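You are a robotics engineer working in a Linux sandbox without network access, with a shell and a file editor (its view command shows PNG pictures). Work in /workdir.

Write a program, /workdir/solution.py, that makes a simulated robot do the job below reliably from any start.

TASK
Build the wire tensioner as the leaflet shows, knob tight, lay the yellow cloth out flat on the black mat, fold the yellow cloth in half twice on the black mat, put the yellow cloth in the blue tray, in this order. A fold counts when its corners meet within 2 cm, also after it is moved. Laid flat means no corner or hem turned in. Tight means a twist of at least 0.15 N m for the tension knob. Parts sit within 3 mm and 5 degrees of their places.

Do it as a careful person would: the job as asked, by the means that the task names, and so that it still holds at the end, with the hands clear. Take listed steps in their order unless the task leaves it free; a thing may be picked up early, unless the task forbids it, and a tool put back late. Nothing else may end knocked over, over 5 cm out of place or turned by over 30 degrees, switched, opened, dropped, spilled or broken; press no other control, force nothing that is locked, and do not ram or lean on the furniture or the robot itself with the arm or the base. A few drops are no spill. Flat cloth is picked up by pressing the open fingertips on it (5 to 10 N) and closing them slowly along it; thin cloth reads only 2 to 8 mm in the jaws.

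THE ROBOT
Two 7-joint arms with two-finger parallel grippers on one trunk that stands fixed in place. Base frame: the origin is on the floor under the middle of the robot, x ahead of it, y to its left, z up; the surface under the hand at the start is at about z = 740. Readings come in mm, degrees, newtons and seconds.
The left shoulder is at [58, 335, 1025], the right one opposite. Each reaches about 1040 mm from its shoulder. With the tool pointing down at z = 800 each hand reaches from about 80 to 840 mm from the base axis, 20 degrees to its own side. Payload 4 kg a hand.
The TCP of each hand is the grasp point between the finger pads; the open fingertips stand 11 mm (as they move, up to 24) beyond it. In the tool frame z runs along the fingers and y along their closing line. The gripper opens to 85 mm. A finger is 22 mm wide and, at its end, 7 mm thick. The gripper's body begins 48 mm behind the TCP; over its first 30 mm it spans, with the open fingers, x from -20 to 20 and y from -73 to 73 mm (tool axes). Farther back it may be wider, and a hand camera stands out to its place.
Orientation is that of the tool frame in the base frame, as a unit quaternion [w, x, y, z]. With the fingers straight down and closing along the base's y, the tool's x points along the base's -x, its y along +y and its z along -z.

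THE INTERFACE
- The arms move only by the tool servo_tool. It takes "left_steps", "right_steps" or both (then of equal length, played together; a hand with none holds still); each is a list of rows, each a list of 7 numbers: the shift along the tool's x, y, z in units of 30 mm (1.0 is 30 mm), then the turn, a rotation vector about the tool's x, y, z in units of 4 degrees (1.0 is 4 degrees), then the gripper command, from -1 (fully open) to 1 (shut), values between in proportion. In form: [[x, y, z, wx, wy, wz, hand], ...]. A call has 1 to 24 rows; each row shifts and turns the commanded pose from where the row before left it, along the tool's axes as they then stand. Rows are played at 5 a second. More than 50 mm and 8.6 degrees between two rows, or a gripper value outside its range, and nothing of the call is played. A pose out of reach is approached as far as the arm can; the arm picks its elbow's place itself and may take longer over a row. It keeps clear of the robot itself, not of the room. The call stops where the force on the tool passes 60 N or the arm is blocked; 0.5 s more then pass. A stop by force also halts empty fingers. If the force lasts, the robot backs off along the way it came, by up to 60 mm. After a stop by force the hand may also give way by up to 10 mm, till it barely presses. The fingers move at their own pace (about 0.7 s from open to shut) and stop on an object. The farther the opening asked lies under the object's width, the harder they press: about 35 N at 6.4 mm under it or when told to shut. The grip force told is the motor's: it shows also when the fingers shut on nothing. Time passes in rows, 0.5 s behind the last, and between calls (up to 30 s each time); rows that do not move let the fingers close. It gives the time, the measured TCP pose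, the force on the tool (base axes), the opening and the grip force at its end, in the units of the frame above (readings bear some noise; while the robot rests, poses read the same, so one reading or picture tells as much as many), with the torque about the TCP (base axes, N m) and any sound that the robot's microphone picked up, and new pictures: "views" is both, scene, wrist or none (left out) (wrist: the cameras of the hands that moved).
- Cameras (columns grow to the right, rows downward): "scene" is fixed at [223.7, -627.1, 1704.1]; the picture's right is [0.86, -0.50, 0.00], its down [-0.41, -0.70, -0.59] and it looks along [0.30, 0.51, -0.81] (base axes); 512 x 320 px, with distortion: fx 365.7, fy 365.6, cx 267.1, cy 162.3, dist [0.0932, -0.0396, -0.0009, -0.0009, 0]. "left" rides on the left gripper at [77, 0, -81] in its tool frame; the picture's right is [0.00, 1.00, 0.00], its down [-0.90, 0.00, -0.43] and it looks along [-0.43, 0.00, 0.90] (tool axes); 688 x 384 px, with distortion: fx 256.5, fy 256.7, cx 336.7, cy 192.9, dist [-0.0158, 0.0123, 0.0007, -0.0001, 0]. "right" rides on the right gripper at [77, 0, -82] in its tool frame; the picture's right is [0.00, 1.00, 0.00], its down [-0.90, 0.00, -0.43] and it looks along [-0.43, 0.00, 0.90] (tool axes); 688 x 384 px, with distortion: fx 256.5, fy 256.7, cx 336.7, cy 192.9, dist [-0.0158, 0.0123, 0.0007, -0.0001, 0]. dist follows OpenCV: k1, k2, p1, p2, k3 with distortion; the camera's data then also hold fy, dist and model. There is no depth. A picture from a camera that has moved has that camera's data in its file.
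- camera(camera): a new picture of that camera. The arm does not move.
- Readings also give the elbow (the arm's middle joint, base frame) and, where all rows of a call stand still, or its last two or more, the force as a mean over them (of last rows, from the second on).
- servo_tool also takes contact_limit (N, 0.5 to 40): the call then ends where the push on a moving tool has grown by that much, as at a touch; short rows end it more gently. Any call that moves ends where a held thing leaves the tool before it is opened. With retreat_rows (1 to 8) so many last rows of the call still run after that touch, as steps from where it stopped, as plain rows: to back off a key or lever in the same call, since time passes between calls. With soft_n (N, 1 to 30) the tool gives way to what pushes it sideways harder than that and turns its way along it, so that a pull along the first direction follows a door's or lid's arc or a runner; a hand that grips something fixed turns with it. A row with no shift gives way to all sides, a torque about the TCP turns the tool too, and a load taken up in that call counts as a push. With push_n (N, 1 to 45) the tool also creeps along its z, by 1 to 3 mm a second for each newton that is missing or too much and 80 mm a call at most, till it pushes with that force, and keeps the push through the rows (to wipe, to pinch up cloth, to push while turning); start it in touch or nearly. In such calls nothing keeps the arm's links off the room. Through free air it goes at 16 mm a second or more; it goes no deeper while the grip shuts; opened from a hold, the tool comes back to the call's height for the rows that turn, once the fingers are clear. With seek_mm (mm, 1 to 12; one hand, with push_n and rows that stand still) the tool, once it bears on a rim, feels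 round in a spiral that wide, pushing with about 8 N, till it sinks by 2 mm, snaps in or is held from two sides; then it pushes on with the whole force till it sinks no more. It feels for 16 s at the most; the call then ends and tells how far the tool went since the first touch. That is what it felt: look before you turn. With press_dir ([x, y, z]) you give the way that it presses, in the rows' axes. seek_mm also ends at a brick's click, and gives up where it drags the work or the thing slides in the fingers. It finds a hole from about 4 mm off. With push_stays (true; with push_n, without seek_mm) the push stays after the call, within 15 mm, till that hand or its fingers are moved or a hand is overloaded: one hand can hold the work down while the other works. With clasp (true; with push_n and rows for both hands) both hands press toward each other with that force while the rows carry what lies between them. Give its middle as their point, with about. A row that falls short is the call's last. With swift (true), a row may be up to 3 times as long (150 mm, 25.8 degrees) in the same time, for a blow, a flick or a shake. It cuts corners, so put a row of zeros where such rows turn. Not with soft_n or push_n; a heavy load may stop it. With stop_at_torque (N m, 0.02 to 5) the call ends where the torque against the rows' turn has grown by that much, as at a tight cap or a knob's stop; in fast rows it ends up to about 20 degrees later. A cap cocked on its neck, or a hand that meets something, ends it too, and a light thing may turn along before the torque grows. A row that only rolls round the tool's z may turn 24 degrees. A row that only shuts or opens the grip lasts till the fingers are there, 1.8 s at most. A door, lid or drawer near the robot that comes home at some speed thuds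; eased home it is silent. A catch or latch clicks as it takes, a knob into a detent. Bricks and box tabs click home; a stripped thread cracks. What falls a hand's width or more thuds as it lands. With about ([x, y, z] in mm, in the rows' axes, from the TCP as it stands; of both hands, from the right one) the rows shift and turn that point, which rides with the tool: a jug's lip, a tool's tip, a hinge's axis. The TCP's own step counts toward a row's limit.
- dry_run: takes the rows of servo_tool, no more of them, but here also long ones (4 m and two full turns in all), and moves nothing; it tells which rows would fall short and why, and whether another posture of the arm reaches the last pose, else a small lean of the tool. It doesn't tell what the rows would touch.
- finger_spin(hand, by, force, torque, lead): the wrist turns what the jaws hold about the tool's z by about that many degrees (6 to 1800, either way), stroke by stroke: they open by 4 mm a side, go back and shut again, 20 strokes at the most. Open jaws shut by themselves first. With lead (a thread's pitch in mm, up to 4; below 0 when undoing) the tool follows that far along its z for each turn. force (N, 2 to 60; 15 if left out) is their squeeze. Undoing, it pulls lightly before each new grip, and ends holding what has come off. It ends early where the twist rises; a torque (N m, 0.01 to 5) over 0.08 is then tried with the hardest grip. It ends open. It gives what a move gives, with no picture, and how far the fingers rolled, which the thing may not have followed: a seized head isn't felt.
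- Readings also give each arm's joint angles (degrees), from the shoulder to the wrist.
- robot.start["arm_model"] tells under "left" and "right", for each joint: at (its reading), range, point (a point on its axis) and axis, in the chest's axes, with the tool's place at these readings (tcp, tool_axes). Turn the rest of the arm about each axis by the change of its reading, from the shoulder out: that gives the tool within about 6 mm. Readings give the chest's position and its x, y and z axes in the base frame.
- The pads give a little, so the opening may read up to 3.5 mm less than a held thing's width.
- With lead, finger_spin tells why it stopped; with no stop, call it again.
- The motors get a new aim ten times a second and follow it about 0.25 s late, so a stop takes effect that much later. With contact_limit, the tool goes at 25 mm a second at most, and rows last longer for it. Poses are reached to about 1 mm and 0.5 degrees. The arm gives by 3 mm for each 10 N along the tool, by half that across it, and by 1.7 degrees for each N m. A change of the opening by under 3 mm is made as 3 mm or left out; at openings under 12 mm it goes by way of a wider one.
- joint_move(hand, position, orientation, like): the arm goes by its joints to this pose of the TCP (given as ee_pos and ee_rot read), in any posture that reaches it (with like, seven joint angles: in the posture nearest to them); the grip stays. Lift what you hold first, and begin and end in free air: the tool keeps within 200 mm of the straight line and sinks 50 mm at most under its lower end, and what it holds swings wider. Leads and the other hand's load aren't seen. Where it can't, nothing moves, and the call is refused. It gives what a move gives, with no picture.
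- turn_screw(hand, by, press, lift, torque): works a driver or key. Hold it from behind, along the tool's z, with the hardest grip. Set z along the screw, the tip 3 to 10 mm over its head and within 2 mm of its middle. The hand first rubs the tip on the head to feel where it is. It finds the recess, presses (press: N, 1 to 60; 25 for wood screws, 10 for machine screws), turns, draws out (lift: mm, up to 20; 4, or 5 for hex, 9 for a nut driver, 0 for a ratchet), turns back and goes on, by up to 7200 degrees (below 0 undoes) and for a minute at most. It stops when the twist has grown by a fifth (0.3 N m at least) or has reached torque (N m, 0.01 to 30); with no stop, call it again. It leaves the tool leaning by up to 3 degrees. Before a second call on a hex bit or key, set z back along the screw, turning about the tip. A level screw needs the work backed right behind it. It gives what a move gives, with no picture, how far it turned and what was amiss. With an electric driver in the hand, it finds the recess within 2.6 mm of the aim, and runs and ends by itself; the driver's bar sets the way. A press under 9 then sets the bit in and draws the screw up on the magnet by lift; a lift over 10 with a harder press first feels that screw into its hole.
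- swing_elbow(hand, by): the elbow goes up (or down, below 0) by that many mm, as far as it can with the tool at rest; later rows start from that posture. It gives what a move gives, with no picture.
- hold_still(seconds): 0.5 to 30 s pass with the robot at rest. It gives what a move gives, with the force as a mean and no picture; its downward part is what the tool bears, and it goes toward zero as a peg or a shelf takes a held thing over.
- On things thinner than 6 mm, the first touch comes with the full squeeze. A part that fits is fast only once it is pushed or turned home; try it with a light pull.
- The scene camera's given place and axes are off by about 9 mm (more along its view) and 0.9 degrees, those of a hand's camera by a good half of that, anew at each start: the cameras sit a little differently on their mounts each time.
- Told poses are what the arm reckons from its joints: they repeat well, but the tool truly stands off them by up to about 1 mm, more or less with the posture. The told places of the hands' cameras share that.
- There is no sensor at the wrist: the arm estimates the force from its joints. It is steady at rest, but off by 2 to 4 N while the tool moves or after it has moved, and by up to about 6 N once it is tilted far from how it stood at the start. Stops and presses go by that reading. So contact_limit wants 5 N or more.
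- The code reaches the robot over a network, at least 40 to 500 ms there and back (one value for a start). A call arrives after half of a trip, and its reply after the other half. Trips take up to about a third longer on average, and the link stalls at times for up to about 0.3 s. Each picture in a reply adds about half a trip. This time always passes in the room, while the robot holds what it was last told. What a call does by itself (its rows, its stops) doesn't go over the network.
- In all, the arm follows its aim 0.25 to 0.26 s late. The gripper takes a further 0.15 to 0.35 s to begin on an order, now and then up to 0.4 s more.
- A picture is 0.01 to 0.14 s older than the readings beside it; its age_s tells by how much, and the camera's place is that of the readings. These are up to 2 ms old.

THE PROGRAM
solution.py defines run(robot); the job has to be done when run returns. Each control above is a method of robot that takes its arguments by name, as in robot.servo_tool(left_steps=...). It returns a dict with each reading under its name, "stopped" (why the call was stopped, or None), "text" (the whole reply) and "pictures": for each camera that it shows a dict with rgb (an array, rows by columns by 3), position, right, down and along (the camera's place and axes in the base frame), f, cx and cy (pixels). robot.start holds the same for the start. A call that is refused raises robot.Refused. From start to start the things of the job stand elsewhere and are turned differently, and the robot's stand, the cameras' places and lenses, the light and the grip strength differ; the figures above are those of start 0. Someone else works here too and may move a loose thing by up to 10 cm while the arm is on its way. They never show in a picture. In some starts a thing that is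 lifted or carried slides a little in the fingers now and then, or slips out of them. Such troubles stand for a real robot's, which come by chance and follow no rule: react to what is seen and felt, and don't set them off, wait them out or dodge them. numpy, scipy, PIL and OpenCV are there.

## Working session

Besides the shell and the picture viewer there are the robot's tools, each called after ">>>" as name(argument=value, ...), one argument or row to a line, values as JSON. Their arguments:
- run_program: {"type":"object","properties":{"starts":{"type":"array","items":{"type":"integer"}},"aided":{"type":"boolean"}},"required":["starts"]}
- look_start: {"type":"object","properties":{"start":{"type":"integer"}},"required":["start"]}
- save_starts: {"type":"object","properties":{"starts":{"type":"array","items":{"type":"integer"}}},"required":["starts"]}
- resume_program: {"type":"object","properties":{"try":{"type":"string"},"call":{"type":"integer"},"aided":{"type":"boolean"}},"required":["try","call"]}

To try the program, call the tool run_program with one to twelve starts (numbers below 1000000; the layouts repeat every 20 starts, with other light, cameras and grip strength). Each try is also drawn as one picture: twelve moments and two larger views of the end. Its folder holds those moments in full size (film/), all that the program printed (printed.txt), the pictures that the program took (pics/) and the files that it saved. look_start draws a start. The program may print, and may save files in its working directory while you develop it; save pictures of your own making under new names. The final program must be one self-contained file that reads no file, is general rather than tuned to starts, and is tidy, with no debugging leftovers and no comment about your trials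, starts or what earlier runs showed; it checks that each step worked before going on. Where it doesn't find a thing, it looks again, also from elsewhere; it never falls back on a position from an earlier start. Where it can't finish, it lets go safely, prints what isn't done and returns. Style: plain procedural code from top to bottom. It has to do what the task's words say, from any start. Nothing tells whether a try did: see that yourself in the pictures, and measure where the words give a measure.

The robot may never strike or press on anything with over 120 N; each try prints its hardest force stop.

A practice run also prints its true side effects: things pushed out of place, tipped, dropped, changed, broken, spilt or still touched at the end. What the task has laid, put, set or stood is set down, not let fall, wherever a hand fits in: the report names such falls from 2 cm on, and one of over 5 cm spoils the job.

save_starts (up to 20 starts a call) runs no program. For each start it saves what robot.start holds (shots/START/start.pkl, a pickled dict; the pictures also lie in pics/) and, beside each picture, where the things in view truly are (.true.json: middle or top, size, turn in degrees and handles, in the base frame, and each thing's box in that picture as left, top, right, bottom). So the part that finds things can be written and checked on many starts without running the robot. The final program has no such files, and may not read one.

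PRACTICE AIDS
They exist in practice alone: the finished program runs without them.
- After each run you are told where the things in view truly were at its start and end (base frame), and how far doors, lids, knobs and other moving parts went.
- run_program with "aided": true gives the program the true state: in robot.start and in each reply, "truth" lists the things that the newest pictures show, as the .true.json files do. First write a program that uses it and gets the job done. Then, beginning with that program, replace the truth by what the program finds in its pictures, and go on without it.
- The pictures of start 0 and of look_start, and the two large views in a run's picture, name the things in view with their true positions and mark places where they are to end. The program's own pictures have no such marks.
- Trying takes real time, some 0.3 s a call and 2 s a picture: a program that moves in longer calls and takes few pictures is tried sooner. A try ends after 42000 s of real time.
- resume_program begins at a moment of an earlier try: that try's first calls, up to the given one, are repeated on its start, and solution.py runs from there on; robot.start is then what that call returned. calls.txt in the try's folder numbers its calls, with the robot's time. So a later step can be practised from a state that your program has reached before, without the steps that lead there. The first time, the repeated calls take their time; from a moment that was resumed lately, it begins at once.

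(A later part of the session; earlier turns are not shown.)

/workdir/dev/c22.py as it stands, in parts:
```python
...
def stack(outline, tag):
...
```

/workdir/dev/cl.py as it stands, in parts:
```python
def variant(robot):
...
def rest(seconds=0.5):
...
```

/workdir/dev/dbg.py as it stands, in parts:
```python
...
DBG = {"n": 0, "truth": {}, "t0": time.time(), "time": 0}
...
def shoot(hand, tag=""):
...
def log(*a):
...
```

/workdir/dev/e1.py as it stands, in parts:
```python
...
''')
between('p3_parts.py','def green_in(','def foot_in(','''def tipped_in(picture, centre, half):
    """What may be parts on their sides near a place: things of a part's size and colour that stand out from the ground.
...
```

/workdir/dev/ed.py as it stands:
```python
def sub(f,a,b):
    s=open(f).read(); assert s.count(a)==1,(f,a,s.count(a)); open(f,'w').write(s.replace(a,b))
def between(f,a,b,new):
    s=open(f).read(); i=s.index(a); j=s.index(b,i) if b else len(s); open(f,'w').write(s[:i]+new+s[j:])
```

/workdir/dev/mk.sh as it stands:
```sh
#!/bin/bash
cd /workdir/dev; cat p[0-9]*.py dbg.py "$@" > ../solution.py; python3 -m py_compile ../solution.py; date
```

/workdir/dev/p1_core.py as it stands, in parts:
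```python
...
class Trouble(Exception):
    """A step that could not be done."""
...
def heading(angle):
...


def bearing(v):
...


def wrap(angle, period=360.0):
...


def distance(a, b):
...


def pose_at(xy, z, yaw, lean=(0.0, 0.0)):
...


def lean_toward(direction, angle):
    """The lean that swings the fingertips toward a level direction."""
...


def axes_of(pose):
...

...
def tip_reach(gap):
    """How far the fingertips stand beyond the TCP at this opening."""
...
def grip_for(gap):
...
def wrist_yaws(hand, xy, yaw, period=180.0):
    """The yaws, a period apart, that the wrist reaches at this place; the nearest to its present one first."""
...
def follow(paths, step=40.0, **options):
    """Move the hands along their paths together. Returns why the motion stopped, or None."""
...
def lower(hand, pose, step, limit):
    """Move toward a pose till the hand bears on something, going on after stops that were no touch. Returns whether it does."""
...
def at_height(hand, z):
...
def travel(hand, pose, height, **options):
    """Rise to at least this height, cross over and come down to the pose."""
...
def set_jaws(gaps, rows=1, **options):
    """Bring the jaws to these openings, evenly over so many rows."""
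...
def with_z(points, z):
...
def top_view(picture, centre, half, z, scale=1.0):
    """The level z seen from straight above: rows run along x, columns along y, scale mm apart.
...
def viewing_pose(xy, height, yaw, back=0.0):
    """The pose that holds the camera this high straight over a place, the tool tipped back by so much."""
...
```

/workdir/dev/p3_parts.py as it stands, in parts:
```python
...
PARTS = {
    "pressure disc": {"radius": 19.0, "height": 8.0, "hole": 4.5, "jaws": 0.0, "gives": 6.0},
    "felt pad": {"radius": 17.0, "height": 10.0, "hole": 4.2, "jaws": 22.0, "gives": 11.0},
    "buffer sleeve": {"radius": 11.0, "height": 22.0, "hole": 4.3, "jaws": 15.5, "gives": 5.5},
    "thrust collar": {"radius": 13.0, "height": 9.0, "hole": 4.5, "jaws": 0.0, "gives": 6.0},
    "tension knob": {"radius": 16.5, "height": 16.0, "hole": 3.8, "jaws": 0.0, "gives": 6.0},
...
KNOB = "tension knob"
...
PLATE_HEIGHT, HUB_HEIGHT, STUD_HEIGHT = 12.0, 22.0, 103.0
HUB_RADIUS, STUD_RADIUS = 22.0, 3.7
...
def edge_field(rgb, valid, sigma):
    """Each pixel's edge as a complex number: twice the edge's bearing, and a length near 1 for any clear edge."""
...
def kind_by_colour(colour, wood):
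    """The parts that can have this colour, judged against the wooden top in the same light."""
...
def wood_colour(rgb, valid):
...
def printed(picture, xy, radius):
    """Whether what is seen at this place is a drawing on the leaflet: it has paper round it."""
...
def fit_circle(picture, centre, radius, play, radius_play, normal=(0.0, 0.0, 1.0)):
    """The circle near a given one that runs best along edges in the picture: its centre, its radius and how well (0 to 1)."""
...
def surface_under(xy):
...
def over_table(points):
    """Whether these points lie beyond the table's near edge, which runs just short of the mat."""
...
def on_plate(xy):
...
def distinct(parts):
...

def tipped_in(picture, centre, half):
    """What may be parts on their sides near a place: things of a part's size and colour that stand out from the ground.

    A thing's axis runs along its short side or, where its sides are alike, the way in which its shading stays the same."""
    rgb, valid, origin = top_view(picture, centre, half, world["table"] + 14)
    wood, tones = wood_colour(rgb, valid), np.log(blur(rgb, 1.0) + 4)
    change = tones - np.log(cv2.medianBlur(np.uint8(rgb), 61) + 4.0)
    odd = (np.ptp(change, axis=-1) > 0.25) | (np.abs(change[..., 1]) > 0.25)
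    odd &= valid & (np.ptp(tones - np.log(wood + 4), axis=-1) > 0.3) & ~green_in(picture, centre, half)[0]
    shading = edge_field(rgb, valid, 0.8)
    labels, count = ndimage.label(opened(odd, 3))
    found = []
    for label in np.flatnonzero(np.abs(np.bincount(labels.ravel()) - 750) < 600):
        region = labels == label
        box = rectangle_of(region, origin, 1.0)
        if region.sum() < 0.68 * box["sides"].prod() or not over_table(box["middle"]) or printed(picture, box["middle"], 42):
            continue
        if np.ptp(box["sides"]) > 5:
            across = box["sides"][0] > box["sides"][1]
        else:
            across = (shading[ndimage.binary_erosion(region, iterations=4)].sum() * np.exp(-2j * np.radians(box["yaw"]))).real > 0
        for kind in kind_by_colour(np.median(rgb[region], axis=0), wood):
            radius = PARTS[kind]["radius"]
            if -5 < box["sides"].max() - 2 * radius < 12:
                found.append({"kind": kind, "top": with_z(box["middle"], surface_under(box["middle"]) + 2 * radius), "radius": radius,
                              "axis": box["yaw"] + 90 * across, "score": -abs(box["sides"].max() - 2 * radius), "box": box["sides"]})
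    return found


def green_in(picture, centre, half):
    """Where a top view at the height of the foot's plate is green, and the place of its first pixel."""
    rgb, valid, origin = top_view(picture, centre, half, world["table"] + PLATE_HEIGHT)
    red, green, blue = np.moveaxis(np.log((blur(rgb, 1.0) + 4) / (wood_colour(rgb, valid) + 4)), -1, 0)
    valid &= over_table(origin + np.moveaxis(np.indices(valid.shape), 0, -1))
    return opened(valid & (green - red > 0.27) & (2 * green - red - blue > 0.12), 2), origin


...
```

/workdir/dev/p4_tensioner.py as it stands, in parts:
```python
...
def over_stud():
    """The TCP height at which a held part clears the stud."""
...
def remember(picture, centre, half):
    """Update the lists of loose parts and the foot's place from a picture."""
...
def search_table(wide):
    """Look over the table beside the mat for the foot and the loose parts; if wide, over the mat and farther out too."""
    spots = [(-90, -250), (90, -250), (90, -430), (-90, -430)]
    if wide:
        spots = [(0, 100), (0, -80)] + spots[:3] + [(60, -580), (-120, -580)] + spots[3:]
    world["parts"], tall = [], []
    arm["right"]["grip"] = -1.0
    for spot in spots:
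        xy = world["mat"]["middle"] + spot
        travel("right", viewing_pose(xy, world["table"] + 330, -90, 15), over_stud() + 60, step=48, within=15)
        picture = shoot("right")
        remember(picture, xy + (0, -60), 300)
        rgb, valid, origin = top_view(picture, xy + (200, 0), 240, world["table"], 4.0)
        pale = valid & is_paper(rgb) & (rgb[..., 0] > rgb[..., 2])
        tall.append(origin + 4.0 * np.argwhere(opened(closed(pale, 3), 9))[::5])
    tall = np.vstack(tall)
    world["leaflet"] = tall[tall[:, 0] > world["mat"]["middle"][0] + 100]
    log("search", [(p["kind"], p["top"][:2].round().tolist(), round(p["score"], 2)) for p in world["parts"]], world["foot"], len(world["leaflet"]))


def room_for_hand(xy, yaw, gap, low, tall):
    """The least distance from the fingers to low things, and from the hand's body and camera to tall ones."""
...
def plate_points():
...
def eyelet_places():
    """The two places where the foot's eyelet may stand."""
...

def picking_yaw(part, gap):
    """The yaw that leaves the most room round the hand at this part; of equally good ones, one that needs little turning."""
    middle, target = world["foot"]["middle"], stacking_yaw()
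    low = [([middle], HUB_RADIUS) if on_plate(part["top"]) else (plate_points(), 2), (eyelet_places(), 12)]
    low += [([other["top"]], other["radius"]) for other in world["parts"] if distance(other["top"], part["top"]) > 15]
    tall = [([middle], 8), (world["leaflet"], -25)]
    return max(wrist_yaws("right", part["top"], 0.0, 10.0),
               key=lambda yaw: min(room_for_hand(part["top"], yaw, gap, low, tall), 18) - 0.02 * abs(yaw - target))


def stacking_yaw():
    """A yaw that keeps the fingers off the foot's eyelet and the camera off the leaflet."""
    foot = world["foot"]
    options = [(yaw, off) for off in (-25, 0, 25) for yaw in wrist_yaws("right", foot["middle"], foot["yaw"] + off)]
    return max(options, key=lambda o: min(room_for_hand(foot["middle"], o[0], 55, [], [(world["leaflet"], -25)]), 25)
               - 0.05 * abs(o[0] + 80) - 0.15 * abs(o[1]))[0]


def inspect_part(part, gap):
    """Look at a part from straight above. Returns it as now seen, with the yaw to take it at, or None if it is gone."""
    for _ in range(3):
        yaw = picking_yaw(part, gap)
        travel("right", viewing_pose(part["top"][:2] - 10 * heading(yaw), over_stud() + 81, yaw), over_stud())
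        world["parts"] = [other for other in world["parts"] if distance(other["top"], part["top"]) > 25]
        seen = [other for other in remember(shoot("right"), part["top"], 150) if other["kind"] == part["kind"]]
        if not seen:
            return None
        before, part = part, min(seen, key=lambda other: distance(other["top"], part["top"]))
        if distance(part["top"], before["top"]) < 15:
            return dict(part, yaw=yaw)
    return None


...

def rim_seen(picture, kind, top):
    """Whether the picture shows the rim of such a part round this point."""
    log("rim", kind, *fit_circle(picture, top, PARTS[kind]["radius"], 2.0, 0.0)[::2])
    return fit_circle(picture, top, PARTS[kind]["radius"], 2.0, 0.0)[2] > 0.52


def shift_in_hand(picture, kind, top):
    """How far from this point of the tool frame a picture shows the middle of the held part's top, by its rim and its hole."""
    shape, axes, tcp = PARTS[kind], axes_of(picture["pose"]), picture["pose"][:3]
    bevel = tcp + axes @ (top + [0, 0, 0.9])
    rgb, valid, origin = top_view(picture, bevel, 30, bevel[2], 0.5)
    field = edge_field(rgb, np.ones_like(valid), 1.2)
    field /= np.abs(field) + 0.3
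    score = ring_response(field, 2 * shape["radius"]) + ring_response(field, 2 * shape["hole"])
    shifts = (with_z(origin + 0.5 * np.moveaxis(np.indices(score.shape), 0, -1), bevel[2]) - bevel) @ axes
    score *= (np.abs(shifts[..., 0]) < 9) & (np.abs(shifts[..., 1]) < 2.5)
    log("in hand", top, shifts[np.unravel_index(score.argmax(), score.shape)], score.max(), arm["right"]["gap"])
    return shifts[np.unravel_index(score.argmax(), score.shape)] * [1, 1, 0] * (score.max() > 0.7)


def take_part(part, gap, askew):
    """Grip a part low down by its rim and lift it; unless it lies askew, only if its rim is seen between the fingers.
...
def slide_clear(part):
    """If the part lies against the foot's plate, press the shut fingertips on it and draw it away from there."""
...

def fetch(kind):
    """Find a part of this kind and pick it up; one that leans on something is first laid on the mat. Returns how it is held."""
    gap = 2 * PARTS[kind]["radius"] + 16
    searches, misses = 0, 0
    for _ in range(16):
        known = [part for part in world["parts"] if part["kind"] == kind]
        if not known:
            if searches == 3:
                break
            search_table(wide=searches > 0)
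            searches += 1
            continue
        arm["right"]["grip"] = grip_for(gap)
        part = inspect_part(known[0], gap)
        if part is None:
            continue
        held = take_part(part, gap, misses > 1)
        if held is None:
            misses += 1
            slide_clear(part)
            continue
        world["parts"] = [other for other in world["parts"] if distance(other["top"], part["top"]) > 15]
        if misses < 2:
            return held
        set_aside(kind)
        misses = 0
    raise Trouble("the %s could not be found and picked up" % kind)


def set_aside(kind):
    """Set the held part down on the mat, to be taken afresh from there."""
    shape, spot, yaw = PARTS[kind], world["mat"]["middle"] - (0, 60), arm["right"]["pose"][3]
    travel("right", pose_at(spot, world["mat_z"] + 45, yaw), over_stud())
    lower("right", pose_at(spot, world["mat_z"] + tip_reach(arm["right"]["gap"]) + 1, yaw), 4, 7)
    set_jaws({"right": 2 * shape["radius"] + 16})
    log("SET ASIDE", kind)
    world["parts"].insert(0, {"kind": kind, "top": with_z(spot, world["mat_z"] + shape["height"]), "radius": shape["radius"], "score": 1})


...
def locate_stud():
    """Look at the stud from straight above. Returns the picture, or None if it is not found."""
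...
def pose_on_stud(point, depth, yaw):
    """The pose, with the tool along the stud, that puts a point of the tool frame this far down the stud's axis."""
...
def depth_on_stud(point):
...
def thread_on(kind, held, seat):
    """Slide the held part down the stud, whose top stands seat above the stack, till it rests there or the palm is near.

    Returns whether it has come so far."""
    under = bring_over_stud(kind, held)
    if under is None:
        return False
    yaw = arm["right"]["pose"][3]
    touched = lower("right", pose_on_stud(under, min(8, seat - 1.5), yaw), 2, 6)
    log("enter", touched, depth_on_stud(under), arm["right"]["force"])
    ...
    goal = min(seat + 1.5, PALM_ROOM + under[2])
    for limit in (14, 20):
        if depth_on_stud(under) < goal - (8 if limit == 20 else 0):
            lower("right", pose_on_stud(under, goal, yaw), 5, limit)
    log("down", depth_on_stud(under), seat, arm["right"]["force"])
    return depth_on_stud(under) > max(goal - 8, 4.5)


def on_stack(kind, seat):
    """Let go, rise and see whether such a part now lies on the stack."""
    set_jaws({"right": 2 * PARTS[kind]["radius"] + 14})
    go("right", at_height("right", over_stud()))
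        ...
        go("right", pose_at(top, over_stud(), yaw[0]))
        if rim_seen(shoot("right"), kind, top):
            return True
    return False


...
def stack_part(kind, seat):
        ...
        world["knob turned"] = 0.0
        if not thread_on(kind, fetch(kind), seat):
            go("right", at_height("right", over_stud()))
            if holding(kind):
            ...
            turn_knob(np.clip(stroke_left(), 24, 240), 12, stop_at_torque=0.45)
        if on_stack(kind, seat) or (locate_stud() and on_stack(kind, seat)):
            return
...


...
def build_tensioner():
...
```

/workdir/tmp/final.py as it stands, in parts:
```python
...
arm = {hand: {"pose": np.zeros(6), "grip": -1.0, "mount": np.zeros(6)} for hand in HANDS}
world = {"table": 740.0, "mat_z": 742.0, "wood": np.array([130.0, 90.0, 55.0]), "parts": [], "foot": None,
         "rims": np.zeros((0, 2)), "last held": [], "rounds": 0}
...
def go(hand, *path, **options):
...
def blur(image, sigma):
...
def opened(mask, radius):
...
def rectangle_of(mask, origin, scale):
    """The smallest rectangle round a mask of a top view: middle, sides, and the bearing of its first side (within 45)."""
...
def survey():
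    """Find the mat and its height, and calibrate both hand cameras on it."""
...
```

```bash
cd /workdir/dev; cat > e2.py <<'E'
from ed import *
between('p3_parts.py','def tipped_in(','def green_in(','')
s=open('p3_parts.py').read().rstrip('\n')+'''


def axis_of_tipped(kind, box, shading):
    """The bearing of a tipped part's axis: along its short side or, where its sides are alike, the way its shading stays the same."""
    if 2 * PARTS[kind]["radius"] > PARTS[kind]["height"] + 5:
        return box["yaw"] + 90 * (box["sides"][0] > box["sides"][1])
    return box["yaw"] + 90 * ((shading * np.exp(-2j * np.radians(box["yaw"]))).real > 0)


def tipped_in(picture, centre, half):
    """What may be parts on their sides near a place: things of a part's size and colour that stand out from the ground."""
    rgb, valid, origin = top_view(picture, centre, half, world["table"] + 14)
    wood, tones, field = wood_colour(rgb, valid), np.log(blur(rgb, 1.0) + 4), edge_field(rgb, valid, 0.8)
    change = tones - np.log(cv2.medianBlur(np.uint8(rgb), 61) + 4.0)
    odd = (np.ptp(change, axis=-1) > 0.25) | (np.abs(change[..., 1]) > 0.25)
    odd &= (np.ptp(tones - np.log(wood + 4), axis=-1) > 0.3) & ~green_in(picture, centre, half)[0]
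    labels = ndimage.label(opened(odd | ~valid, 3))[0]
    sizes, found = np.bincount(labels.ravel()), []
    for label in np.flatnonzero((150 < sizes) & (sizes < 1350)):
        region = labels == label
        box = rectangle_of(region, origin, 1.0)
        xy, (short, long) = box["middle"], np.sort(box["sides"])
        if sizes[label] < 0.68 * short * long or not over_table(xy) or printed(picture, xy, 42):
            continue
        for kind in kind_by_colour(np.median(rgb[region], axis=0), wood):
            radius, height = PARTS[kind]["radius"], PARTS[kind]["height"]
            if -5 < long - 2 * radius < 12 and short > height - 3:
                found.append({"kind": kind, "top": with_z(xy, surface_under(xy) + PLATE_HEIGHT * on_plate(xy) + 2 * radius),
                              "axis": axis_of_tipped(kind, box, field[ndimage.binary_erosion(region, iterations=4)].sum()),
                              "radius": radius, "score": -abs(long - 2 * radius) - 0.5 * abs(short - height)})
    return found
'''
open('p3_parts.py','w').write(s)
f='p4_tensioner.py'
sub(f,'''    """Look over the table beside the mat for the foot and the loose parts; if wide, over the mat and farther out too."""''','''    """Look over the table beside the mat for the foot and the loose parts; if wide, over the mat and farther out too.

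    Returns the pictures."""''')
sub(f,'''    world["parts"], tall = [], []''','''    world["parts"], tall, pictures = [], [], []''')
sub(f,'''        picture = shoot("right")
        remember(picture, xy + (0, -60), 300)
        rgb, valid, origin = top_view(picture, xy''','''        pictures.append(shoot("right"))
        remember(pictures[-1], xy + (0, -60), 300)
        rgb, valid, origin = top_view(pictures[-1], xy''')
sub(f,'''world["foot"], len(world["leaflet"]))
''','''world["foot"], len(world["leaflet"]))
    return pictures
''')
between(f,'def picking_yaw(','def stacking_yaw(','''def room_at_part(part, yaw, gap):
    """How much room the hand has at this part, of which no more than it needs is counted."""
    middle = world["foot"]["middle"]
    low = [([middle], HUB_RADIUS) if on_plate(part["top"]) else (plate_points(), 2), (eyelet_places(), 12)]
    low += [([other["top"]], other["radius"]) for other in world["parts"] if distance(other["top"], part["top"]) > 15]
    return min(room_for_hand(part["top"], yaw, gap, low, [([middle], 8), (world["leaflet"], -25)]), 18)


def picking_yaw(part, gap):
    """The yaw that leaves the most room round the hand at this part; of equally good ones, one that needs little turning."""
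    target = stacking_yaw()
    return max(wrist_yaws("right", part["top"], 0.0, 10.0), key=lambda yaw: room_at_part(part, yaw, gap) - 0.02 * abs(yaw - target))


''')
between(f,'def rim_seen(','def shift_in_hand(','''def rim_seen(picture, kind, top, play=2.0, clearly=0.52):
    """Whether the picture shows the rim of such a part round this point."""
    log("rim", kind, *fit_circle(picture, top, PARTS[kind]["radius"], play, 0.0)[::2])
    return fit_circle(picture, top, PARTS[kind]["radius"], play, 0.0)[2] > clearly


''')
between(f,'def fetch(kind)','def set_aside(','''def tipped_parts(kind, pictures):
    """What may be parts of this kind on their sides in these pictures, and is nothing else that is known; the likeliest first."""
    known = [(world["foot"]["middle"], 34), *((place, 16) for place in eyelet_places()), *((p["top"], 16) for p in world["parts"])]
    seen = [part for picture in pictures for part in tipped_in(picture, picture["pose"], 260) if part["kind"] == kind]
    return distinct([part for part in seen if all(distance(part["top"], place) > radius for place, radius in known)
                     and (np.linalg.norm(world["leaflet"] - part["top"][:2], axis=1) > 20).all()])


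def stand_up(part):
    """Take a part that lies on its side, and set it down on the mat with the hand leaning so far that it comes to stand.

    Where there is no room to take it by its rim, it is only brought there by its ends. Returns whether such a part was there."""
    kind, shape, yaw = part["kind"], PARTS[part["kind"]], stacking_yaw()
    radius, gap = shape["radius"], 2 * shape["radius"] + 16
    arm["right"]["grip"] = grip_for(gap)
    for _ in range(2):
        travel("right", viewing_pose(part["top"], over_stud() + 90, yaw, 12), over_stud(), within=10)
        seen = [other for other in tipped_parts(kind, [shoot("right")]) if distance(other["top"], part["top"]) < 30]
        if not seen:
            return False
        part = seen[0]
    yaw = max(wrist_yaws("right", part["top"], part["axis"], 90.0),
              key=lambda yaw: room_at_part(part, yaw, gap) - 0.25 * abs(wrap(yaw - part["axis"], 180)))
    grasp = pose_at(part["top"], part["top"][2] - radius - 5 + tip_reach(2 * radius), yaw)
    travel("right", pose_at(grasp, grasp[2] + radius + 10, yaw), over_stud(), within=1.5)
    lower("right", grasp, 5, 9)
    set_jaws({"right": shape["jaws"]})
    log("TIPPED", part, yaw, arm["right"]["pose"] - grasp, arm["right"]["gap"])
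    if arm["right"]["gap"] > 2 * radius + 3:
        set_jaws({"right": gap})
    spot, toward = world["mat"]["middle"] + (90, -90), heading(-30)
    pose = pose_at(spot, world["mat_z"] + 0.53 * radius + 0.42 * shape["height"], bearing(toward) - 180, lean_toward(toward, 58))
    pose[:3] -= (tip_reach(2 * radius) - 5) * axes_of(pose)[:, 2]
    upright, above = pose_at(spot, world["mat_z"] + 75, pose[3]), pose_at(pose, pose[2] + 20, pose[3], pose[4:])
    travel("right", upright, over_stud(), step=28)
    if arm["right"]["squeeze"] > 2 and arm["right"]["gap"] > 4:
        go("right", above, step=28)
        lower("right", pose, 3, 8)
        log("STOOD", arm["right"]["pose"] - pose, arm["right"]["gap"], arm["right"]["joints"], arm["right"]["force"])
        set_jaws({"right": gap}, 4)
        go("right", pose_at(pose[:2] - 15 * toward, upright[2], pose[3], pose[4:]), upright)
    world["parts"].append({"kind": kind, "top": with_z(spot, world["mat_z"] + shape["height"]), "radius": radius, "score": 1})
    return True


def fetch(kind):
    """Find a part of this kind and pick it up; one that leans or lies on its side is first stood on the mat.

    Returns how it is held."""
    gap = 2 * PARTS[kind]["radius"] + 16
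    searches, misses = 0, 0
    for _ in range(30):
        known = [part for part in world["parts"] if part["kind"] == kind]
        if not known:
            if searches == 3:
                break
            pictures = search_table(wide=searches > 0)
            searches += 1
            if all(part["kind"] != kind for part in world["parts"]) and any(map(stand_up, tipped_parts(kind, pictures)[:5])):
                searches = 1
            continue
        arm["right"]["grip"] = grip_for(gap)
        part = inspect_part(known[0], gap)
        if part is None:
            continue
        held = take_part(part, gap, misses > 1)
        if held is None:
            misses += 1
            slide_clear(part)
            continue
        world["parts"] = [other for other in world["parts"] if distance(other["top"], part["top"]) > 15]
        if misses < 2:
            return held
        set_aside(kind)
        misses = 0
    raise Trouble("the %s could not be found and picked up" % kind)


''')
sub(f,'''over_stud() + 81, yaw), over_stud())
        picture = shoot("right")
        foot = ''','''over_stud() + 81, yaw), over_stud(), step=28)
        picture = shoot("right")
        foot = ''')
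sub(f,'''    for limit in (14, 20):
        if depth_on_stud(under) < goal - (8 if limit == 20 else 0):
            lower("right", pose_on_stud(under, goal, yaw), 5, limit)
''','''    if depth_on_stud(under) < goal:
        lower("right", pose_on_stud(under, goal, yaw), 5, 14)
    if depth_on_stud(under) < goal - 8:
        lower("right", pose_on_stud(under, goal, yaw), 5, 20)
''')
sub(f,'''def on_stack(kind, seat):
    """Let go, rise and see whether such a part now lies on the stack."""
''','''def on_stack(kind, seat, threaded=True):
    """Let go, rise and see whether such a part now lies on the stack; one that was not felt going on has to show more clearly."""
    play, clearly = (2.0, 0.52) if kind == KNOB else (1.0, 0.59 if threaded else 0.68)
''')
sub(f,'''        if rim_seen(shoot("right"), kind, top):
            return True''','''        if rim_seen(shoot("right"), kind, top, play, clearly):
            return True''')
sub(f,'''        if not thread_on(kind, fetch(kind), seat):
''','''        threaded = thread_on(kind, fetch(kind), seat)
        if not threaded:
''')
sub(f,'''        if on_stack(kind, seat) or (locate_stud() and on_stack(kind, seat)):''','''        if on_stack(kind, seat, threaded) or (locate_stud() and on_stack(kind, seat, threaded)):''')
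E
python3 e2.py; cat dbg.py | head -70; python3 strip.py
```

```text
# ---------------------------------------------------------------- dev only
import pickle, time
np.set_printoptions(precision=1, suppress=True, linewidth=200)
DBG = {"n": 0, "truth": {}, "t0": time.time(), "time": 0}
_note = note
def note(reply):
    DBG["time"] = reply.get("time_s", DBG["time"]); DBG["reply"] = reply
    odd = [k + ":" + str(v) for k, v in reply.items() if "sound" in k or "hear" in k]
    if reply.get("stopped") and "torque grew" not in reply["stopped"] and "force on the tool changed" not in reply["stopped"]: odd.append(reply["stopped"])
    if odd: log("!!", *odd)
    return _note(reply)
def truth_of(reply):
    t = reply.get("truth") or []
    if isinstance(t, dict): t = t["things"]
    T = {}
    for x in t: T.setdefault(x["name"], []).append(x)
    DBG["truth"].update(T)
    return T
_shoot = shoot
class _Tap:
    def __init__(s, r): s.r = r; s.Refused = r.Refused; s.start = r.start
    def __getattr__(s, k): return getattr(s.r, k)
    def camera(s, camera):
        DBG["cam"] = s.r.camera(camera=camera); return DBG["cam"]
def begin(robot):
    global bot
    bot = _Tap(robot); note(robot.start)
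    if "left" in robot.start.get("pictures", {}) and "right" in robot.start["pictures"]: note_cameras(robot.start)
def shoot(hand, tag=""):
    picture = _shoot(hand); reply = DBG["cam"]
    import inspect
    DBG["n"] += 1
    name = "s%03d_%s_%s" % (DBG["n"], hand[0], tag or inspect.stack()[1].function)
    T = truth_of(reply)
    meta = {k: v for k, v in picture.items() if k != "rgb"}
    pickle.dump({"pic": meta, "truth": T, "arm": arm, "world": world, "time": DBG["time"]}, open(name + ".pkl", "wb"))
    cv2.imwrite(name + ".png", picture["rgb"][..., ::-1])
    return picture
def log(*a):
    with open("log.txt", "a") as f: print("[%.0f|%.0f|s%d]" % (DBG["time"], time.time() - DBG["t0"], DBG["n"]), *a, file=f)
def tcloth():
    c = DBG["truth"].get("yellow cloth", [None])[0]
    return c and (np.array(c["own_corners"]), c["lies_open"], c["top_z"])
undefined: []
unused: []
long lines: [223, 780, 987, 1652, 1942, 2072, 2181, 2261, 2305] lines 2411
```

```bash
cd /workdir/dev; cat > c53.py <<'E'
# practice only: parts are dropped on purpose to try the recovery
QUOTA = {"pressure disc": 2, "felt pad": 2, "buffer sleeve": 3, "thrust collar": 2, "tension knob": 3}
CAP = 1000
_fetch = fetch
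def fetch(kind):
    if DBG["time"] > CAP + 250: raise Trouble("time cap")
    held = _fetch(kind); rng = DBG["rng"]
    log("FETCHED", kind)
    if QUOTA[kind] and DBG["time"] < CAP:
        QUOTA[kind] -= 1; yaw = arm["right"]["pose"][3]; gap = 2 * PARTS[kind]["radius"] + 16
        if QUOTA[kind] == 2:
            yaw = rng.uniform(-230, -170) if rng.random() < 0.5 else rng.uniform(-70, -20)
            xy = world["mat"]["middle"] + (30, -20)
            travel("right", pose_at(xy, over_stud(), yaw), over_stud())
            go("right", pose_at(xy, world["table"] + 48, yaw, lean_toward(heading(yaw), -(58 if "sleeve" in kind else 70))))
            set_jaws({"right": gap}); log("DROP leaning", kind, xy)
            go("right", at_height("right", over_stud()), pose_at(xy, over_stud(), yaw))
        else:
            a = rng.uniform(-100, 100); xy = world["foot"]["middle"] + rng.uniform(25, 70) * heading(a); way = heading(rng.uniform(-70, 70))
            travel("right", pose_at(xy - 25 * way, over_stud(), yaw), over_stud(), step=28)
            arm["right"]["grip"] = grip_for(gap)
            follow({"right": [pose_at(xy + 25 * way, over_stud(), yaw)]}, 13); log("DROP", kind, xy)
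        rest(1.5)
        go("right", viewing_pose(xy, 1100, yaw, 15), within=15); shoot("right", "dropped")
        log("LIES", [(t["centre"], t["tilt"]) for t in DBG["truth"][kind]], "foot", DBG["truth"]["tensioner foot"][0]["centre"])
    return held
def do_job(left_to_do):
    DBG["rng"] = np.random.default_rng(variant(bot))
    survey()
    build_tensioner()
    log("BUILT")
E
./mk.sh cl.py c53.py
```

```text
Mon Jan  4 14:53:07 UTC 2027
```

>>> run_program(
  starts=[147,148,154,157,160,161,162,163,164,165,169,170],
  aided=true,
)

```text
start 147: the program ran to its end; ended at 563 s after 359 calls; force stops 0; side effects: none; picture: runs/125_start147/film.png
truly, at the start (base frame, mm): tensioner foot middle [486.0, -234.0, 791.0], turned 132.0 degrees; pressure disc middle [556.0, -361.0, 744.0], turned -122.0 degrees; felt pad middle [447.0, -463.0, 745.0], turned -173.0 degrees; felt pad middle [431.0, -367.0, 745.0], turned 151.0 degrees; pressure disc middle [716.0, -202.0, 744.0], turned 176.0 degrees; buffer sleeve middle [775.0, -232.0, 751.0], turned 165.0 degrees; thrust collar middle [585.0, -472.0, 744.0], turned -74.0 degrees; tension knob middle [659.0, -416.0, 748.0], turned 99.0 degrees; yellow cloth middle [771.0, 382.0, 760.0], its own corners [[839.0, 426.0, 781.0], [742.0, 486.0, 745.0], [679.0, 347.0, 776.0], [781.0, 289.0, 745.0]], 24% lying open; black mat top [595.0, 50.0, 742.0], turned -90.0 degrees; tray top [502.0, 408.0, 744.0], turned -91.0 degrees; blue tray middle [502.0, 408.0, 752.0], turned -91.0 degrees
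truly, at the end (base frame, mm): tensioner foot middle [485.0, -242.0, 791.0], turned 134.0 degrees; pressure disc middle [485.0, -242.0, 766.0], turned 101.0 degrees; felt pad middle [534.0, -181.0, 753.0], turned 176.0 degrees; felt pad middle [484.0, -242.0, 775.0], turned -122.0 degrees; pressure disc middle [530.0, -189.0, 744.0], turned 167.0 degrees; buffer sleeve middle [775.0, -232.0, 751.0], turned 165.0 degrees; thrust collar middle [585.0, -472.0, 744.0], turned -74.0 degrees; tension knob middle [659.0, -416.0, 748.0], turned 99.0 degrees; yellow cloth middle [771.0, 382.0, 760.0], its own corners [[839.0, 426.0, 781.0], [742.0, 486.0, 745.0], [679.0, 347.0, 776.0], [781.0, 289.0, 745.0]], 24% lying open; black mat top [595.0, 50.0, 742.0], turned -90.0 degrees; tray top [502.0, 408.0, 744.0], turned -91.0 degrees; blue tray middle [502.0, 408.0, 752.0], turned -91.0 degrees
Not done: build the tensioner, lay the cloth out flat, fold the cloth twice, put the cloth in the tray (the felt pad could not be found and picked up).

start 148: the program ran to its end; ended at 646 s after 497 calls; force stops 0; side effects: none; picture: runs/125_start148/film.png
truly, at the start (base frame, mm): tensioner foot middle [299.0, -270.0, 791.0], turned 57.0 degrees; pressure disc middle [535.0, -383.0, 744.0], turned -142.0 degrees; felt pad middle [616.0, -297.0, 745.0], turned -73.0 degrees; felt pad middle [419.0, -187.0, 746.0], turned 84.0 degrees; pressure disc middle [333.0, -376.0, 744.0], turned -38.0 degrees; buffer sleeve middle [493.0, -266.0, 751.0], turned 159.0 degrees; thrust collar middle [358.0, -438.0, 744.0], turned 125.0 degrees; tension knob middle [493.0, -190.0, 748.0], turned 89.0 degrees; yellow cloth middle [733.0, 326.0, 760.0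], its own corners [[756.0, 404.0, 781.0], [643.0, 388.0, 745.0], [684.0, 240.0, 776.0], [799.0, 261.0, 745.0]], 25% lying open; black mat top [445.0, 50.0, 742.0], turned -90.0 degrees; tray top [369.0, 403.0, 744.0], turned -91.0 degrees; blue tray middle [369.0, 403.0, 752.0], turned -91.0 degrees; white tub middle [731.0, 327.0, 760.0], turned -75.0 degrees
truly, at the end (base frame, mm): 
Not done: build the tensioner, lay the cloth out flat, fold the cloth twice, put the cloth in the tray (the felt pad could not be found and picked up).

start 154: the program ran to its end; ended at 417 s after 247 calls; force stops 0; side effects: none; picture: runs/125_start154/film.png
truly, at the start (base frame, mm): tensioner foot middle [469.0, -342.0, 791.0], turned -137.0 degrees; pressure disc middle [577.0, -414.0, 744.0], turned 88.0 degrees; felt pad middle [513.0, -531.0, 745.0], turned 113.0 degrees; felt pad middle [735.0, -361.0, 745.0], turned 47.0 degrees; pressure disc middle [594.0, -339.0, 744.0], turned -137.0 degrees; buffer sleeve middle [679.0, -408.0, 751.0], turned -51.0 degrees; thrust collar middle [675.0, -245.0, 744.0], turned 8.0 degrees; tension knob middle [735.0, -263.0, 748.0], turned -120.0 degrees; yellow cloth middle [756.0, 369.0, 760.0], its own corners [[794.0, 441.0, 781.0], [679.0, 446.0, 745.0], [692.0, 293.0, 776.0], [810.0, 292.0, 745.0]], 25% lying open; black mat top [595.0, 0.0, 742.0], turned -90.0 degrees; tray top [526.0, 374.0, 744.0], turned -86.0 degrees; blue tray middle [526.0, 374.0, 752.0], turned -86.0 degrees; white tub middle [755.0, 370.0, 760.0], turned -86.0 degrees
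truly, at the end (base frame, mm): tensioner foot middle [463.0, -442.0, 791.0], turned -137.0 degrees; pressure disc middle [464.0, -442.0, 766.0], turned -94.0 degrees; felt pad middle [500.0, -389.0, 751.0], turned 99.0 degrees; felt pad middle [459.0, -472.0, 771.0], turned 54.0 degrees; pressure disc middle [466.0, -483.0, 756.0], turned -132.0 degrees; buffer sleeve middle [679.0, -408.0, 751.0], turned -51.0 degrees; thrust collar middle [675.0, -245.0, 744.0], turned 8.0 degrees; tension knob middle [735.0, -263.0, 748.0], turned -120.0 degrees; yellow cloth middle [756.0, 369.0, 760.0], its own corners [[794.0, 441.0, 781.0], [679.0, 446.0, 745.0], [692.0, 293.0, 776.0], [810.0, 292.0, 745.0]], 25% lying open; black mat top [595.0, 0.0, 742.0], turned -90.0 degrees; tray top [526.0, 374.0, 744.0], turned -86.0 degrees; blue tray middle [526.0, 374.0, 752.0], turned -86.0 degrees
Not done: build the tensioner, lay the cloth out flat, fold the cloth twice, put the cloth in the tray (the felt pad could not be found and picked up).

start 157: the program ran to its end; ended at 684 s after 483 calls; force stops 0; side effects: none; picture: runs/125_start157/film.png
truly, at the start (base frame, mm): tensioner foot middle [304.0, -254.0, 793.0], turned -117.0 degrees; pressure disc middle [509.0, -240.0, 744.0], turned 166.0 degrees; felt pad middle [461.0, -403.0, 745.0], turned 151.0 degrees; felt pad middle [374.0, -502.0, 745.0], turned 114.0 degrees; pressure disc middle [359.0, -368.0, 744.0], turned 151.0 degrees; buffer sleeve middle [528.0, -341.0, 751.0], turned -96.0 degrees; thrust collar middle [570.0, -413.0, 744.0], turned -173.0 degrees; tension knob middle [478.0, -315.0, 748.0], turned -139.0 degrees; yellow cloth middle [632.0, 329.0, 760.0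], its own corners [[674.0, 398.0, 781.0], [561.0, 411.0, 745.0], [564.0, 257.0, 776.0], [681.0, 249.0, 745.0]], 24% lying open; black mat top [445.0, 0.0, 742.0], turned -90.0 degrees; tray top [356.0, 356.0, 744.0], turned -87.0 degrees; blue tray middle [356.0, 356.0, 752.0], turned -87.0 degrees; white tub middle [631.0, 330.0, 760.0], turned -90.0 degrees
truly, at the end (base frame, mm): tensioner foot middle [304.0, -254.0, 793.0], turned -117.0 degrees; pressure disc middle [304.0, -254.0, 776.0], turned -146.0 degrees; felt pad middle [298.0, -211.0, 759.0], turned 151.0 degrees; felt pad middle [446.0, -61.0, 747.0], turned 169.0 degrees; pressure disc middle [301.0, -286.0, 763.0], turned 154.0 degrees; buffer sleeve middle [528.0, -341.0, 751.0], turned -96.0 degrees; thrust collar middle [570.0, -413.0, 744.0], turned -173.0 degrees; tension knob middle [478.0, -315.0, 748.0], turned -139.0 degrees; yellow cloth middle [632.0, 329.0, 760.0], its own corners [[674.0, 398.0, 781.0], [561.0, 411.0, 745.0], [564.0, 257.0, 776.0], [681.0, 249.0, 745.0]], 24% lying open; black mat top [445.0, 0.0, 742.0], turned -90.0 degrees; tray top [356.0, 356.0, 744.0], turned -87.0 degrees; blue tray middle [356.0, 356.0, 752.0], turned -87.0 degrees; white tub middle [631.0, 330.0, 760.0], turned -90.0 degrees
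Not done: build the tensioner, lay the cloth out flat, fold the cloth twice, put the cloth in the tray (the felt pad is not on the stud).

start 160: the program ran to its end; ended at 1200 s after 789 calls; force stops 1, the hardest at 60 N; side effects: none; picture: runs/125_start160/film.png
truly, at the start (base frame, mm): tensioner foot middle [398.0, -181.0, 791.0], turned -71.0 degrees; pressure disc middle [688.0, -153.0, 744.0], turned 79.0 degrees; felt pad middle [470.0, -303.0, 745.0], turned 131.0 degrees; felt pad middle [611.0, -285.0, 745.0], turned 156.0 degrees; pressure disc middle [634.0, -407.0, 744.0], turned 159.0 degrees; buffer sleeve middle [743.0, -267.0, 751.0], turned 164.0 degrees; thrust collar middle [453.0, -411.0, 744.0], turned 44.0 degrees; tension knob middle [607.0, -191.0, 748.0], turned -126.0 degrees; yellow cloth middle [811.0, 379.0, 760.0], its own corners [[813.0, 460.0, 781.0], [708.0, 413.0, 745.0], [788.0, 282.0, 776.0], [894.0, 334.0, 745.0]], 25% lying open; black mat top [545.0, 100.0, 742.0], turned -90.0 degrees; tray top [470.0, 471.0, 744.0], turned -89.0 degrees; blue tray middle [470.0, 471.0, 752.0], turned -89.0 degrees
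truly, at the end (base frame, mm): tensioner foot middle [396.0, -181.0, 791.0], turned -70.0 degrees; felt pad middle [396.0, -181.0, 785.0], turned 125.0 degrees; felt pad middle [397.0, -181.0, 775.0], turned 0.0 degrees; pressure disc middle [396.0, -181.0, 794.0], turned -56.0 degrees; buffer sleeve middle [396.0, -181.0, 809.0], turned -151.0 degrees; tension knob middle [396.0, -181.0, 837.0], turned -166.0 degrees; yellow cloth middle [811.0, 379.0, 760.0], its own corners [[813.0, 460.0, 781.0], [708.0, 413.0, 745.0], [788.0, 282.0, 776.0], [894.0, 334.0, 745.0]], 25% lying open; black mat top [545.0, 100.0, 742.0], turned -90.0 degrees; tray top [470.0, 471.0, 744.0], turned -89.0 degrees; blue tray middle [470.0, 471.0, 752.0], turned -89.0 degrees

start 161: the program ran to its end; ended at 660 s after 458 calls; force stops 3, the hardest at 98 N; side effects: none; picture: runs/125_start161/film.png
truly, at the start (base frame, mm): tensioner foot middle [402.0, -233.0, 791.0], turned -157.0 degrees; pressure disc middle [393.0, -350.0, 744.0], turned 137.0 degrees; felt pad middle [288.0, -354.0, 745.0], turned 46.0 degrees; felt pad middle [550.0, -394.0, 745.0], turned 79.0 degrees; pressure disc middle [550.0, -464.0, 744.0], turned 156.0 degrees; buffer sleeve middle [527.0, -237.0, 751.0], turned 157.0 degrees; thrust collar middle [288.0, -413.0, 744.0], turned -134.0 degrees; tension knob middle [431.0, -470.0, 748.0], turned 67.0 degrees; yellow cloth middle [593.0, 425.0, 760.0], its own corners [[636.0, 494.0, 781.0], [523.0, 507.0, 745.0], [524.0, 354.0, 776.0], [641.0, 344.0, 745.0]], 24% lying open; black mat top [445.0, 50.0, 742.0], turned -90.0 degrees; tray top [377.0, 417.0, 744.0], turned -89.0 degrees; tensioner leaflet middle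 [781.0, -292.0, 873.0], turned -92.0 degrees; blue tray middle [377.0, 417.0, 752.0], turned -89.0 degrees
truly, at the end (base frame, mm): tensioner foot middle [396.0, -229.0, 791.0], turned -154.0 degrees; pressure disc middle [396.0, -229.0, 766.0], turned 142.0 degrees; felt pad middle [396.0, -229.0, 785.0], turned 90.0 degrees; felt pad middle [396.0, -229.0, 775.0], turned 178.0 degrees; pressure disc middle [396.0, -229.0, 794.0], turned 4.0 degrees; buffer sleeve middle [495.0, -3.0, 752.0], turned -157.0 degrees; thrust collar middle [288.0, -413.0, 744.0], turned -134.0 degrees; tension knob middle [431.0, -470.0, 748.0], turned 67.0 degrees; yellow cloth middle [593.0, 425.0, 760.0], its own corners [[636.0, 494.0, 781.0], [523.0, 507.0, 745.0], [524.0, 354.0, 776.0], [641.0, 344.0, 745.0]], 24% lying open; black mat top [445.0, 50.0, 742.0], turned -90.0 degrees; blue tray middle [377.0, 417.0, 752.0], turned -89.0 degrees; white tub middle [592.0, 426.0, 760.0], turned -90.0 degrees
Not done: build the tensioner, lay the cloth out flat, fold the cloth twice, put the cloth in the tray (the buffer sleeve could not be found and picked up).

start 162: the program ran to its end; ended at 805 s after 531 calls; force stops 2, the hardest at 97 N; side effects: none; picture: runs/125_start162/film.png
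truly, at the start (base frame, mm): tensioner foot middle [730.0, -352.0, 791.0], turned -84.0 degrees; pressure disc middle [565.0, -306.0, 744.0], turned -170.0 degrees; felt pad middle [549.0, -450.0, 745.0], turned -151.0 degrees; felt pad middle [720.0, -216.0, 745.0], turned -149.0 degrees; pressure disc middle [447.0, -293.0, 744.0], turned -89.0 degrees; buffer sleeve middle [615.0, -361.0, 751.0], turned -172.0 degrees; thrust collar middle [632.0, -200.0, 744.0], turned -26.0 degrees; tension knob middle [371.0, -294.0, 748.0], turned -21.0 degrees; yellow cloth middle [722.0, 377.0, 760.0], its own corners [[750.0, 453.0, 781.0], [636.0, 443.0, 745.0], [669.0, 293.0, 776.0], [785.0, 308.0, 745.0]], 25% lying open; black mat top [545.0, 50.0, 742.0], turned -90.0 degrees; tray top [473.0, 447.0, 744.0], turned -84.0 degrees; blue tray middle [473.0, 447.0, 752.0], turned -84.0 degrees
truly, at the end (base frame, mm): 
Not done: build the tensioner, lay the cloth out flat, fold the cloth twice, put the cloth in the tray (the buffer sleeve could not be found and picked up).

start 163: the program ran to its end; ended at 748 s after 574 calls; force stops 1, the hardest at 61 N; side effects: tn collar on the floor; picture: runs/125_start163/film.png
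truly, at the start (base frame, mm): tensioner foot middle [490.0, -413.0, 791.0], turned -176.0 degrees; pressure disc middle [415.0, -210.0, 744.0], turned -37.0 degrees; felt pad middle [583.0, -259.0, 745.0], turned -68.0 degrees; felt pad middle [514.0, -241.0, 745.0], turned 12.0 degrees; pressure disc middle [647.0, -254.0, 744.0], turned 130.0 degrees; buffer sleeve middle [655.0, -356.0, 751.0], turned -46.0 degrees; thrust collar middle [652.0, -477.0, 744.0], turned 154.0 degrees; tension knob middle [749.0, -205.0, 748.0], turned -91.0 degrees; yellow cloth middle [859.0, 369.0, 760.0], its own corners [[889.0, 444.0, 781.0], [775.0, 437.0, 745.0], [804.0, 286.0, 776.0], [921.0, 298.0, 745.0]], 24% lying open; black mat top [595.0, 50.0, 742.0], turned -90.0 degrees; tray top [522.0, 398.0, 744.0], turned -91.0 degrees
truly, at the end (base frame, mm): tensioner foot middle [490.0, -413.0, 791.0], turned -175.0 degrees; pressure disc middle [490.0, -413.0, 794.0], turned -39.0 degrees; felt pad middle [490.0, -413.0, 775.0], turned 19.0 degrees; felt pad middle [490.0, -413.0, 785.0], turned 92.0 degrees; pressure disc middle [490.0, -413.0, 766.0], turned 139.0 degrees; buffer sleeve middle [490.0, -413.0, 809.0], turned 101.0 degrees; tension knob middle [749.0, -205.0, 748.0], turned -91.0 degrees; yellow cloth middle [859.0, 369.0, 760.0], its own corners [[889.0, 444.0, 781.0], [775.0, 437.0, 745.0], [804.0, 286.0, 776.0], [921.0, 298.0, 745.0]], 24% lying open; black mat top [595.0, 50.0, 742.0], turned -90.0 degrees; tray top [522.0, 398.0, 744.0], turned -91.0 degrees; blue tray middle [522.0, 398.0, 752.0], turned -91.0 degrees
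Not done: build the tensioner, lay the cloth out flat, fold the cloth twice, put the cloth in the tray (the thrust collar could not be found and picked up).

start 164: the program ran to its end; ended at 1262 s after 824 calls; force stops 0; side effects: none; picture: runs/125_start164/film.png
truly, at the start (base frame, mm): tensioner foot middle [449.0, -151.0, 793.0], turned -47.0 degrees; pressure disc middle [615.0, -355.0, 744.0], turned 159.0 degrees; felt pad middle [322.0, -369.0, 745.0], turned 55.0 degrees; felt pad middle [251.0, -208.0, 745.0], turned -72.0 degrees; pressure disc middle [372.0, -280.0, 744.0], turned -3.0 degrees; buffer sleeve middle [503.0, -319.0, 751.0], turned 49.0 degrees; thrust collar middle [314.0, -231.0, 744.0], turned -3.0 degrees; tension knob middle [619.0, -211.0, 748.0], turned 51.0 degrees; yellow cloth middle [699.0, 408.0, 760.0], its own corners [[774.0, 438.0, 781.0], [691.0, 516.0, 745.0], [601.0, 392.0, 776.0], [690.0, 315.0, 745.0]], 25% lying open; black mat top [445.0, 100.0, 742.0], turned -90.0 degrees; tray top [351.0, 457.0, 744.0], turned -91.0 degrees; blue tray middle [351.0, 457.0, 752.0], turned -91.0 degrees; white tub middle [699.0, 410.0, 760.0], turned -127.0 degrees; tensioner leaflet middle [800.0, -258.0, 873.0], turned -87.0 degrees
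truly, at the end (base frame, mm): tensioner foot middle [448.0, -153.0, 793.0], turned -53.0 degrees; felt pad middle [449.0, -152.0, 786.0], turned 91.0 degrees; pressure disc middle [449.0, -152.0, 767.0], turned 50.0 degrees; yellow cloth middle [699.0, 408.0, 760.0], its own corners [[774.0, 438.0, 781.0], [691.0, 516.0, 745.0], [601.0, 392.0, 776.0], [690.0, 315.0, 745.0]], 25% lying open; black mat top [445.0, 100.0, 742.0], turned -90.0 degrees; tray top [351.0, 457.0, 744.0], turned -91.0 degrees; blue tray middle [351.0, 457.0, 752.0], turned -91.0 degrees; white tub middle [699.0, 410.0, 760.0], turned -127.0 degrees

start 165: the program ran to its end; ended at 307 s after 226 calls; force stops 0; side effects: none; picture: runs/125_start165/film.png
truly, at the start (base frame, mm): tensioner foot middle [416.0, -389.0, 791.0], turned -11.0 degrees; pressure disc middle [308.0, -316.0, 744.0], turned -61.0 degrees; felt pad middle [314.0, -499.0, 745.0], turned 151.0 degrees; felt pad middle [328.0, -237.0, 745.0], turned 141.0 degrees; pressure disc middle [483.0, -291.0, 744.0], turned 178.0 degrees; buffer sleeve middle [630.0, -233.0, 751.0], turned -5.0 degrees; thrust collar middle [573.0, -306.0, 744.0], turned -107.0 degrees; tension knob middle [632.0, -436.0, 748.0], turned 125.0 degrees; yellow cloth middle [627.0, 359.0, 760.0], its own corners [[671.0, 427.0, 781.0], [558.0, 443.0, 745.0], [556.0, 290.0, 776.0], [673.0, 278.0, 745.0]], 24% lying open; black mat top [445.0, 0.0, 742.0], turned -90.0 degrees; tray top [366.0, 401.0, 744.0], turned -83.0 degrees; tensioner leaflet middle [794.0, -417.0, 873.0], turned -87.0 degrees; blue tray middle [366.0, 401.0, 752.0], turned -83.0 degrees
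truly, at the end (base frame, mm): 
Not done: build the tensioner, lay the cloth out flat, fold the cloth twice, put the cloth in the tray (the felt pad could not be found and picked up).

start 169: the program ran to its end; ended at 1020 s after 662 calls; force stops 0; side effects: none; picture: runs/125_start169/film.png
truly, at the start (base frame, mm): tensioner foot middle [307.0, -328.0, 793.0], turned -114.0 degrees; pressure disc middle [574.0, -379.0, 744.0], turned -83.0 degrees; felt pad middle [567.0, -441.0, 745.0], turned 128.0 degrees; felt pad middle [344.0, -442.0, 745.0], turned 28.0 degrees; pressure disc middle [482.0, -363.0, 744.0], turned -120.0 degrees; buffer sleeve middle [570.0, -521.0, 751.0], turned -25.0 degrees; thrust collar middle [432.0, -520.0, 744.0], turned 115.0 degrees; tension knob middle [344.0, -547.0, 748.0], turned 75.0 degrees; yellow cloth middle [635.0, 286.0, 760.0], its own corners [[691.0, 345.0, 781.0], [583.0, 381.0, 745.0], [553.0, 231.0, 776.0], [666.0, 198.0, 745.0]], 24% lying open; black mat top [445.0, -50.0, 742.0], turned -90.0 degrees; tray top [368.0, 315.0, 744.0], turned -93.0 degrees; white tub middle [634.0, 287.0, 760.0], turned -102.0 degrees; blue tray middle [368.0, 315.0, 752.0], turned -93.0 degrees
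truly, at the end (base frame, mm): tensioner foot middle [307.0, -328.0, 793.0], turned -114.0 degrees; pressure disc middle [307.0, -327.0, 767.0], turned -9.0 degrees; felt pad middle [307.0, -327.0, 776.0], turned 40.0 degrees; felt pad middle [272.0, -276.0, 753.0], turned 129.0 degrees; pressure disc middle [345.0, -312.0, 757.0], turned -136.0 degrees; buffer sleeve middle [570.0, -521.0, 751.0], turned -25.0 degrees; thrust collar middle [432.0, -520.0, 744.0], turned 115.0 degrees; tension knob middle [344.0, -547.0, 748.0], turned 75.0 degrees; black mat top [445.0, -50.0, 742.0], turned -90.0 degrees; blue tray middle [368.0, 315.0, 752.0], turned -93.0 degrees
Not done: build the tensioner, lay the cloth out flat, fold the cloth twice, put the cloth in the tray (the felt pad could not be found and picked up).

start 170: the program ran to its end; ended at 1316 s after 774 calls; force stops 0; side effects: none; picture: runs/125_start170/film.png
truly, at the start (base frame, mm): tensioner foot middle [468.0, -150.0, 793.0], turned -10.0 degrees; pressure disc middle [525.0, -419.0, 744.0], turned -177.0 degrees; felt pad middle [356.0, -339.0, 745.0], turned 144.0 degrees; felt pad middle [588.0, -216.0, 745.0], turned 177.0 degrees; pressure disc middle [494.0, -319.0, 744.0], turned 139.0 degrees; buffer sleeve middle [736.0, -186.0, 751.0], turned -16.0 degrees; thrust collar middle [748.0, -394.0, 744.0], turned -44.0 degrees; tension knob middle [676.0, -169.0, 748.0], turned -130.0 degrees; yellow cloth middle [824.0, 419.0, 760.0], its own corners [[891.0, 464.0, 781.0], [793.0, 523.0, 745.0], [732.0, 382.0, 776.0], [835.0, 326.0, 745.0]], 24% lying open; black mat top [545.0, 100.0, 742.0], turned -90.0 degrees; tray top [477.0, 448.0, 744.0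], turned -89.0 degrees; blue tray middle [477.0, 448.0, 752.0], turned -89.0 degrees
truly, at the end (base frame, mm): tensioner foot middle [469.0, -150.0, 793.0], turned -10.0 degrees; yellow cloth middle [824.0, 419.0, 760.0], its own corners [[891.0, 464.0, 781.0], [793.0, 523.0, 745.0], [732.0, 382.0, 776.0], [835.0, 326.0, 745.0]], 24% lying open; black mat top [545.0, 100.0, 742.0], turned -90.0 degrees; blue tray middle [477.0, 448.0, 752.0], turned -89.0 degrees
```

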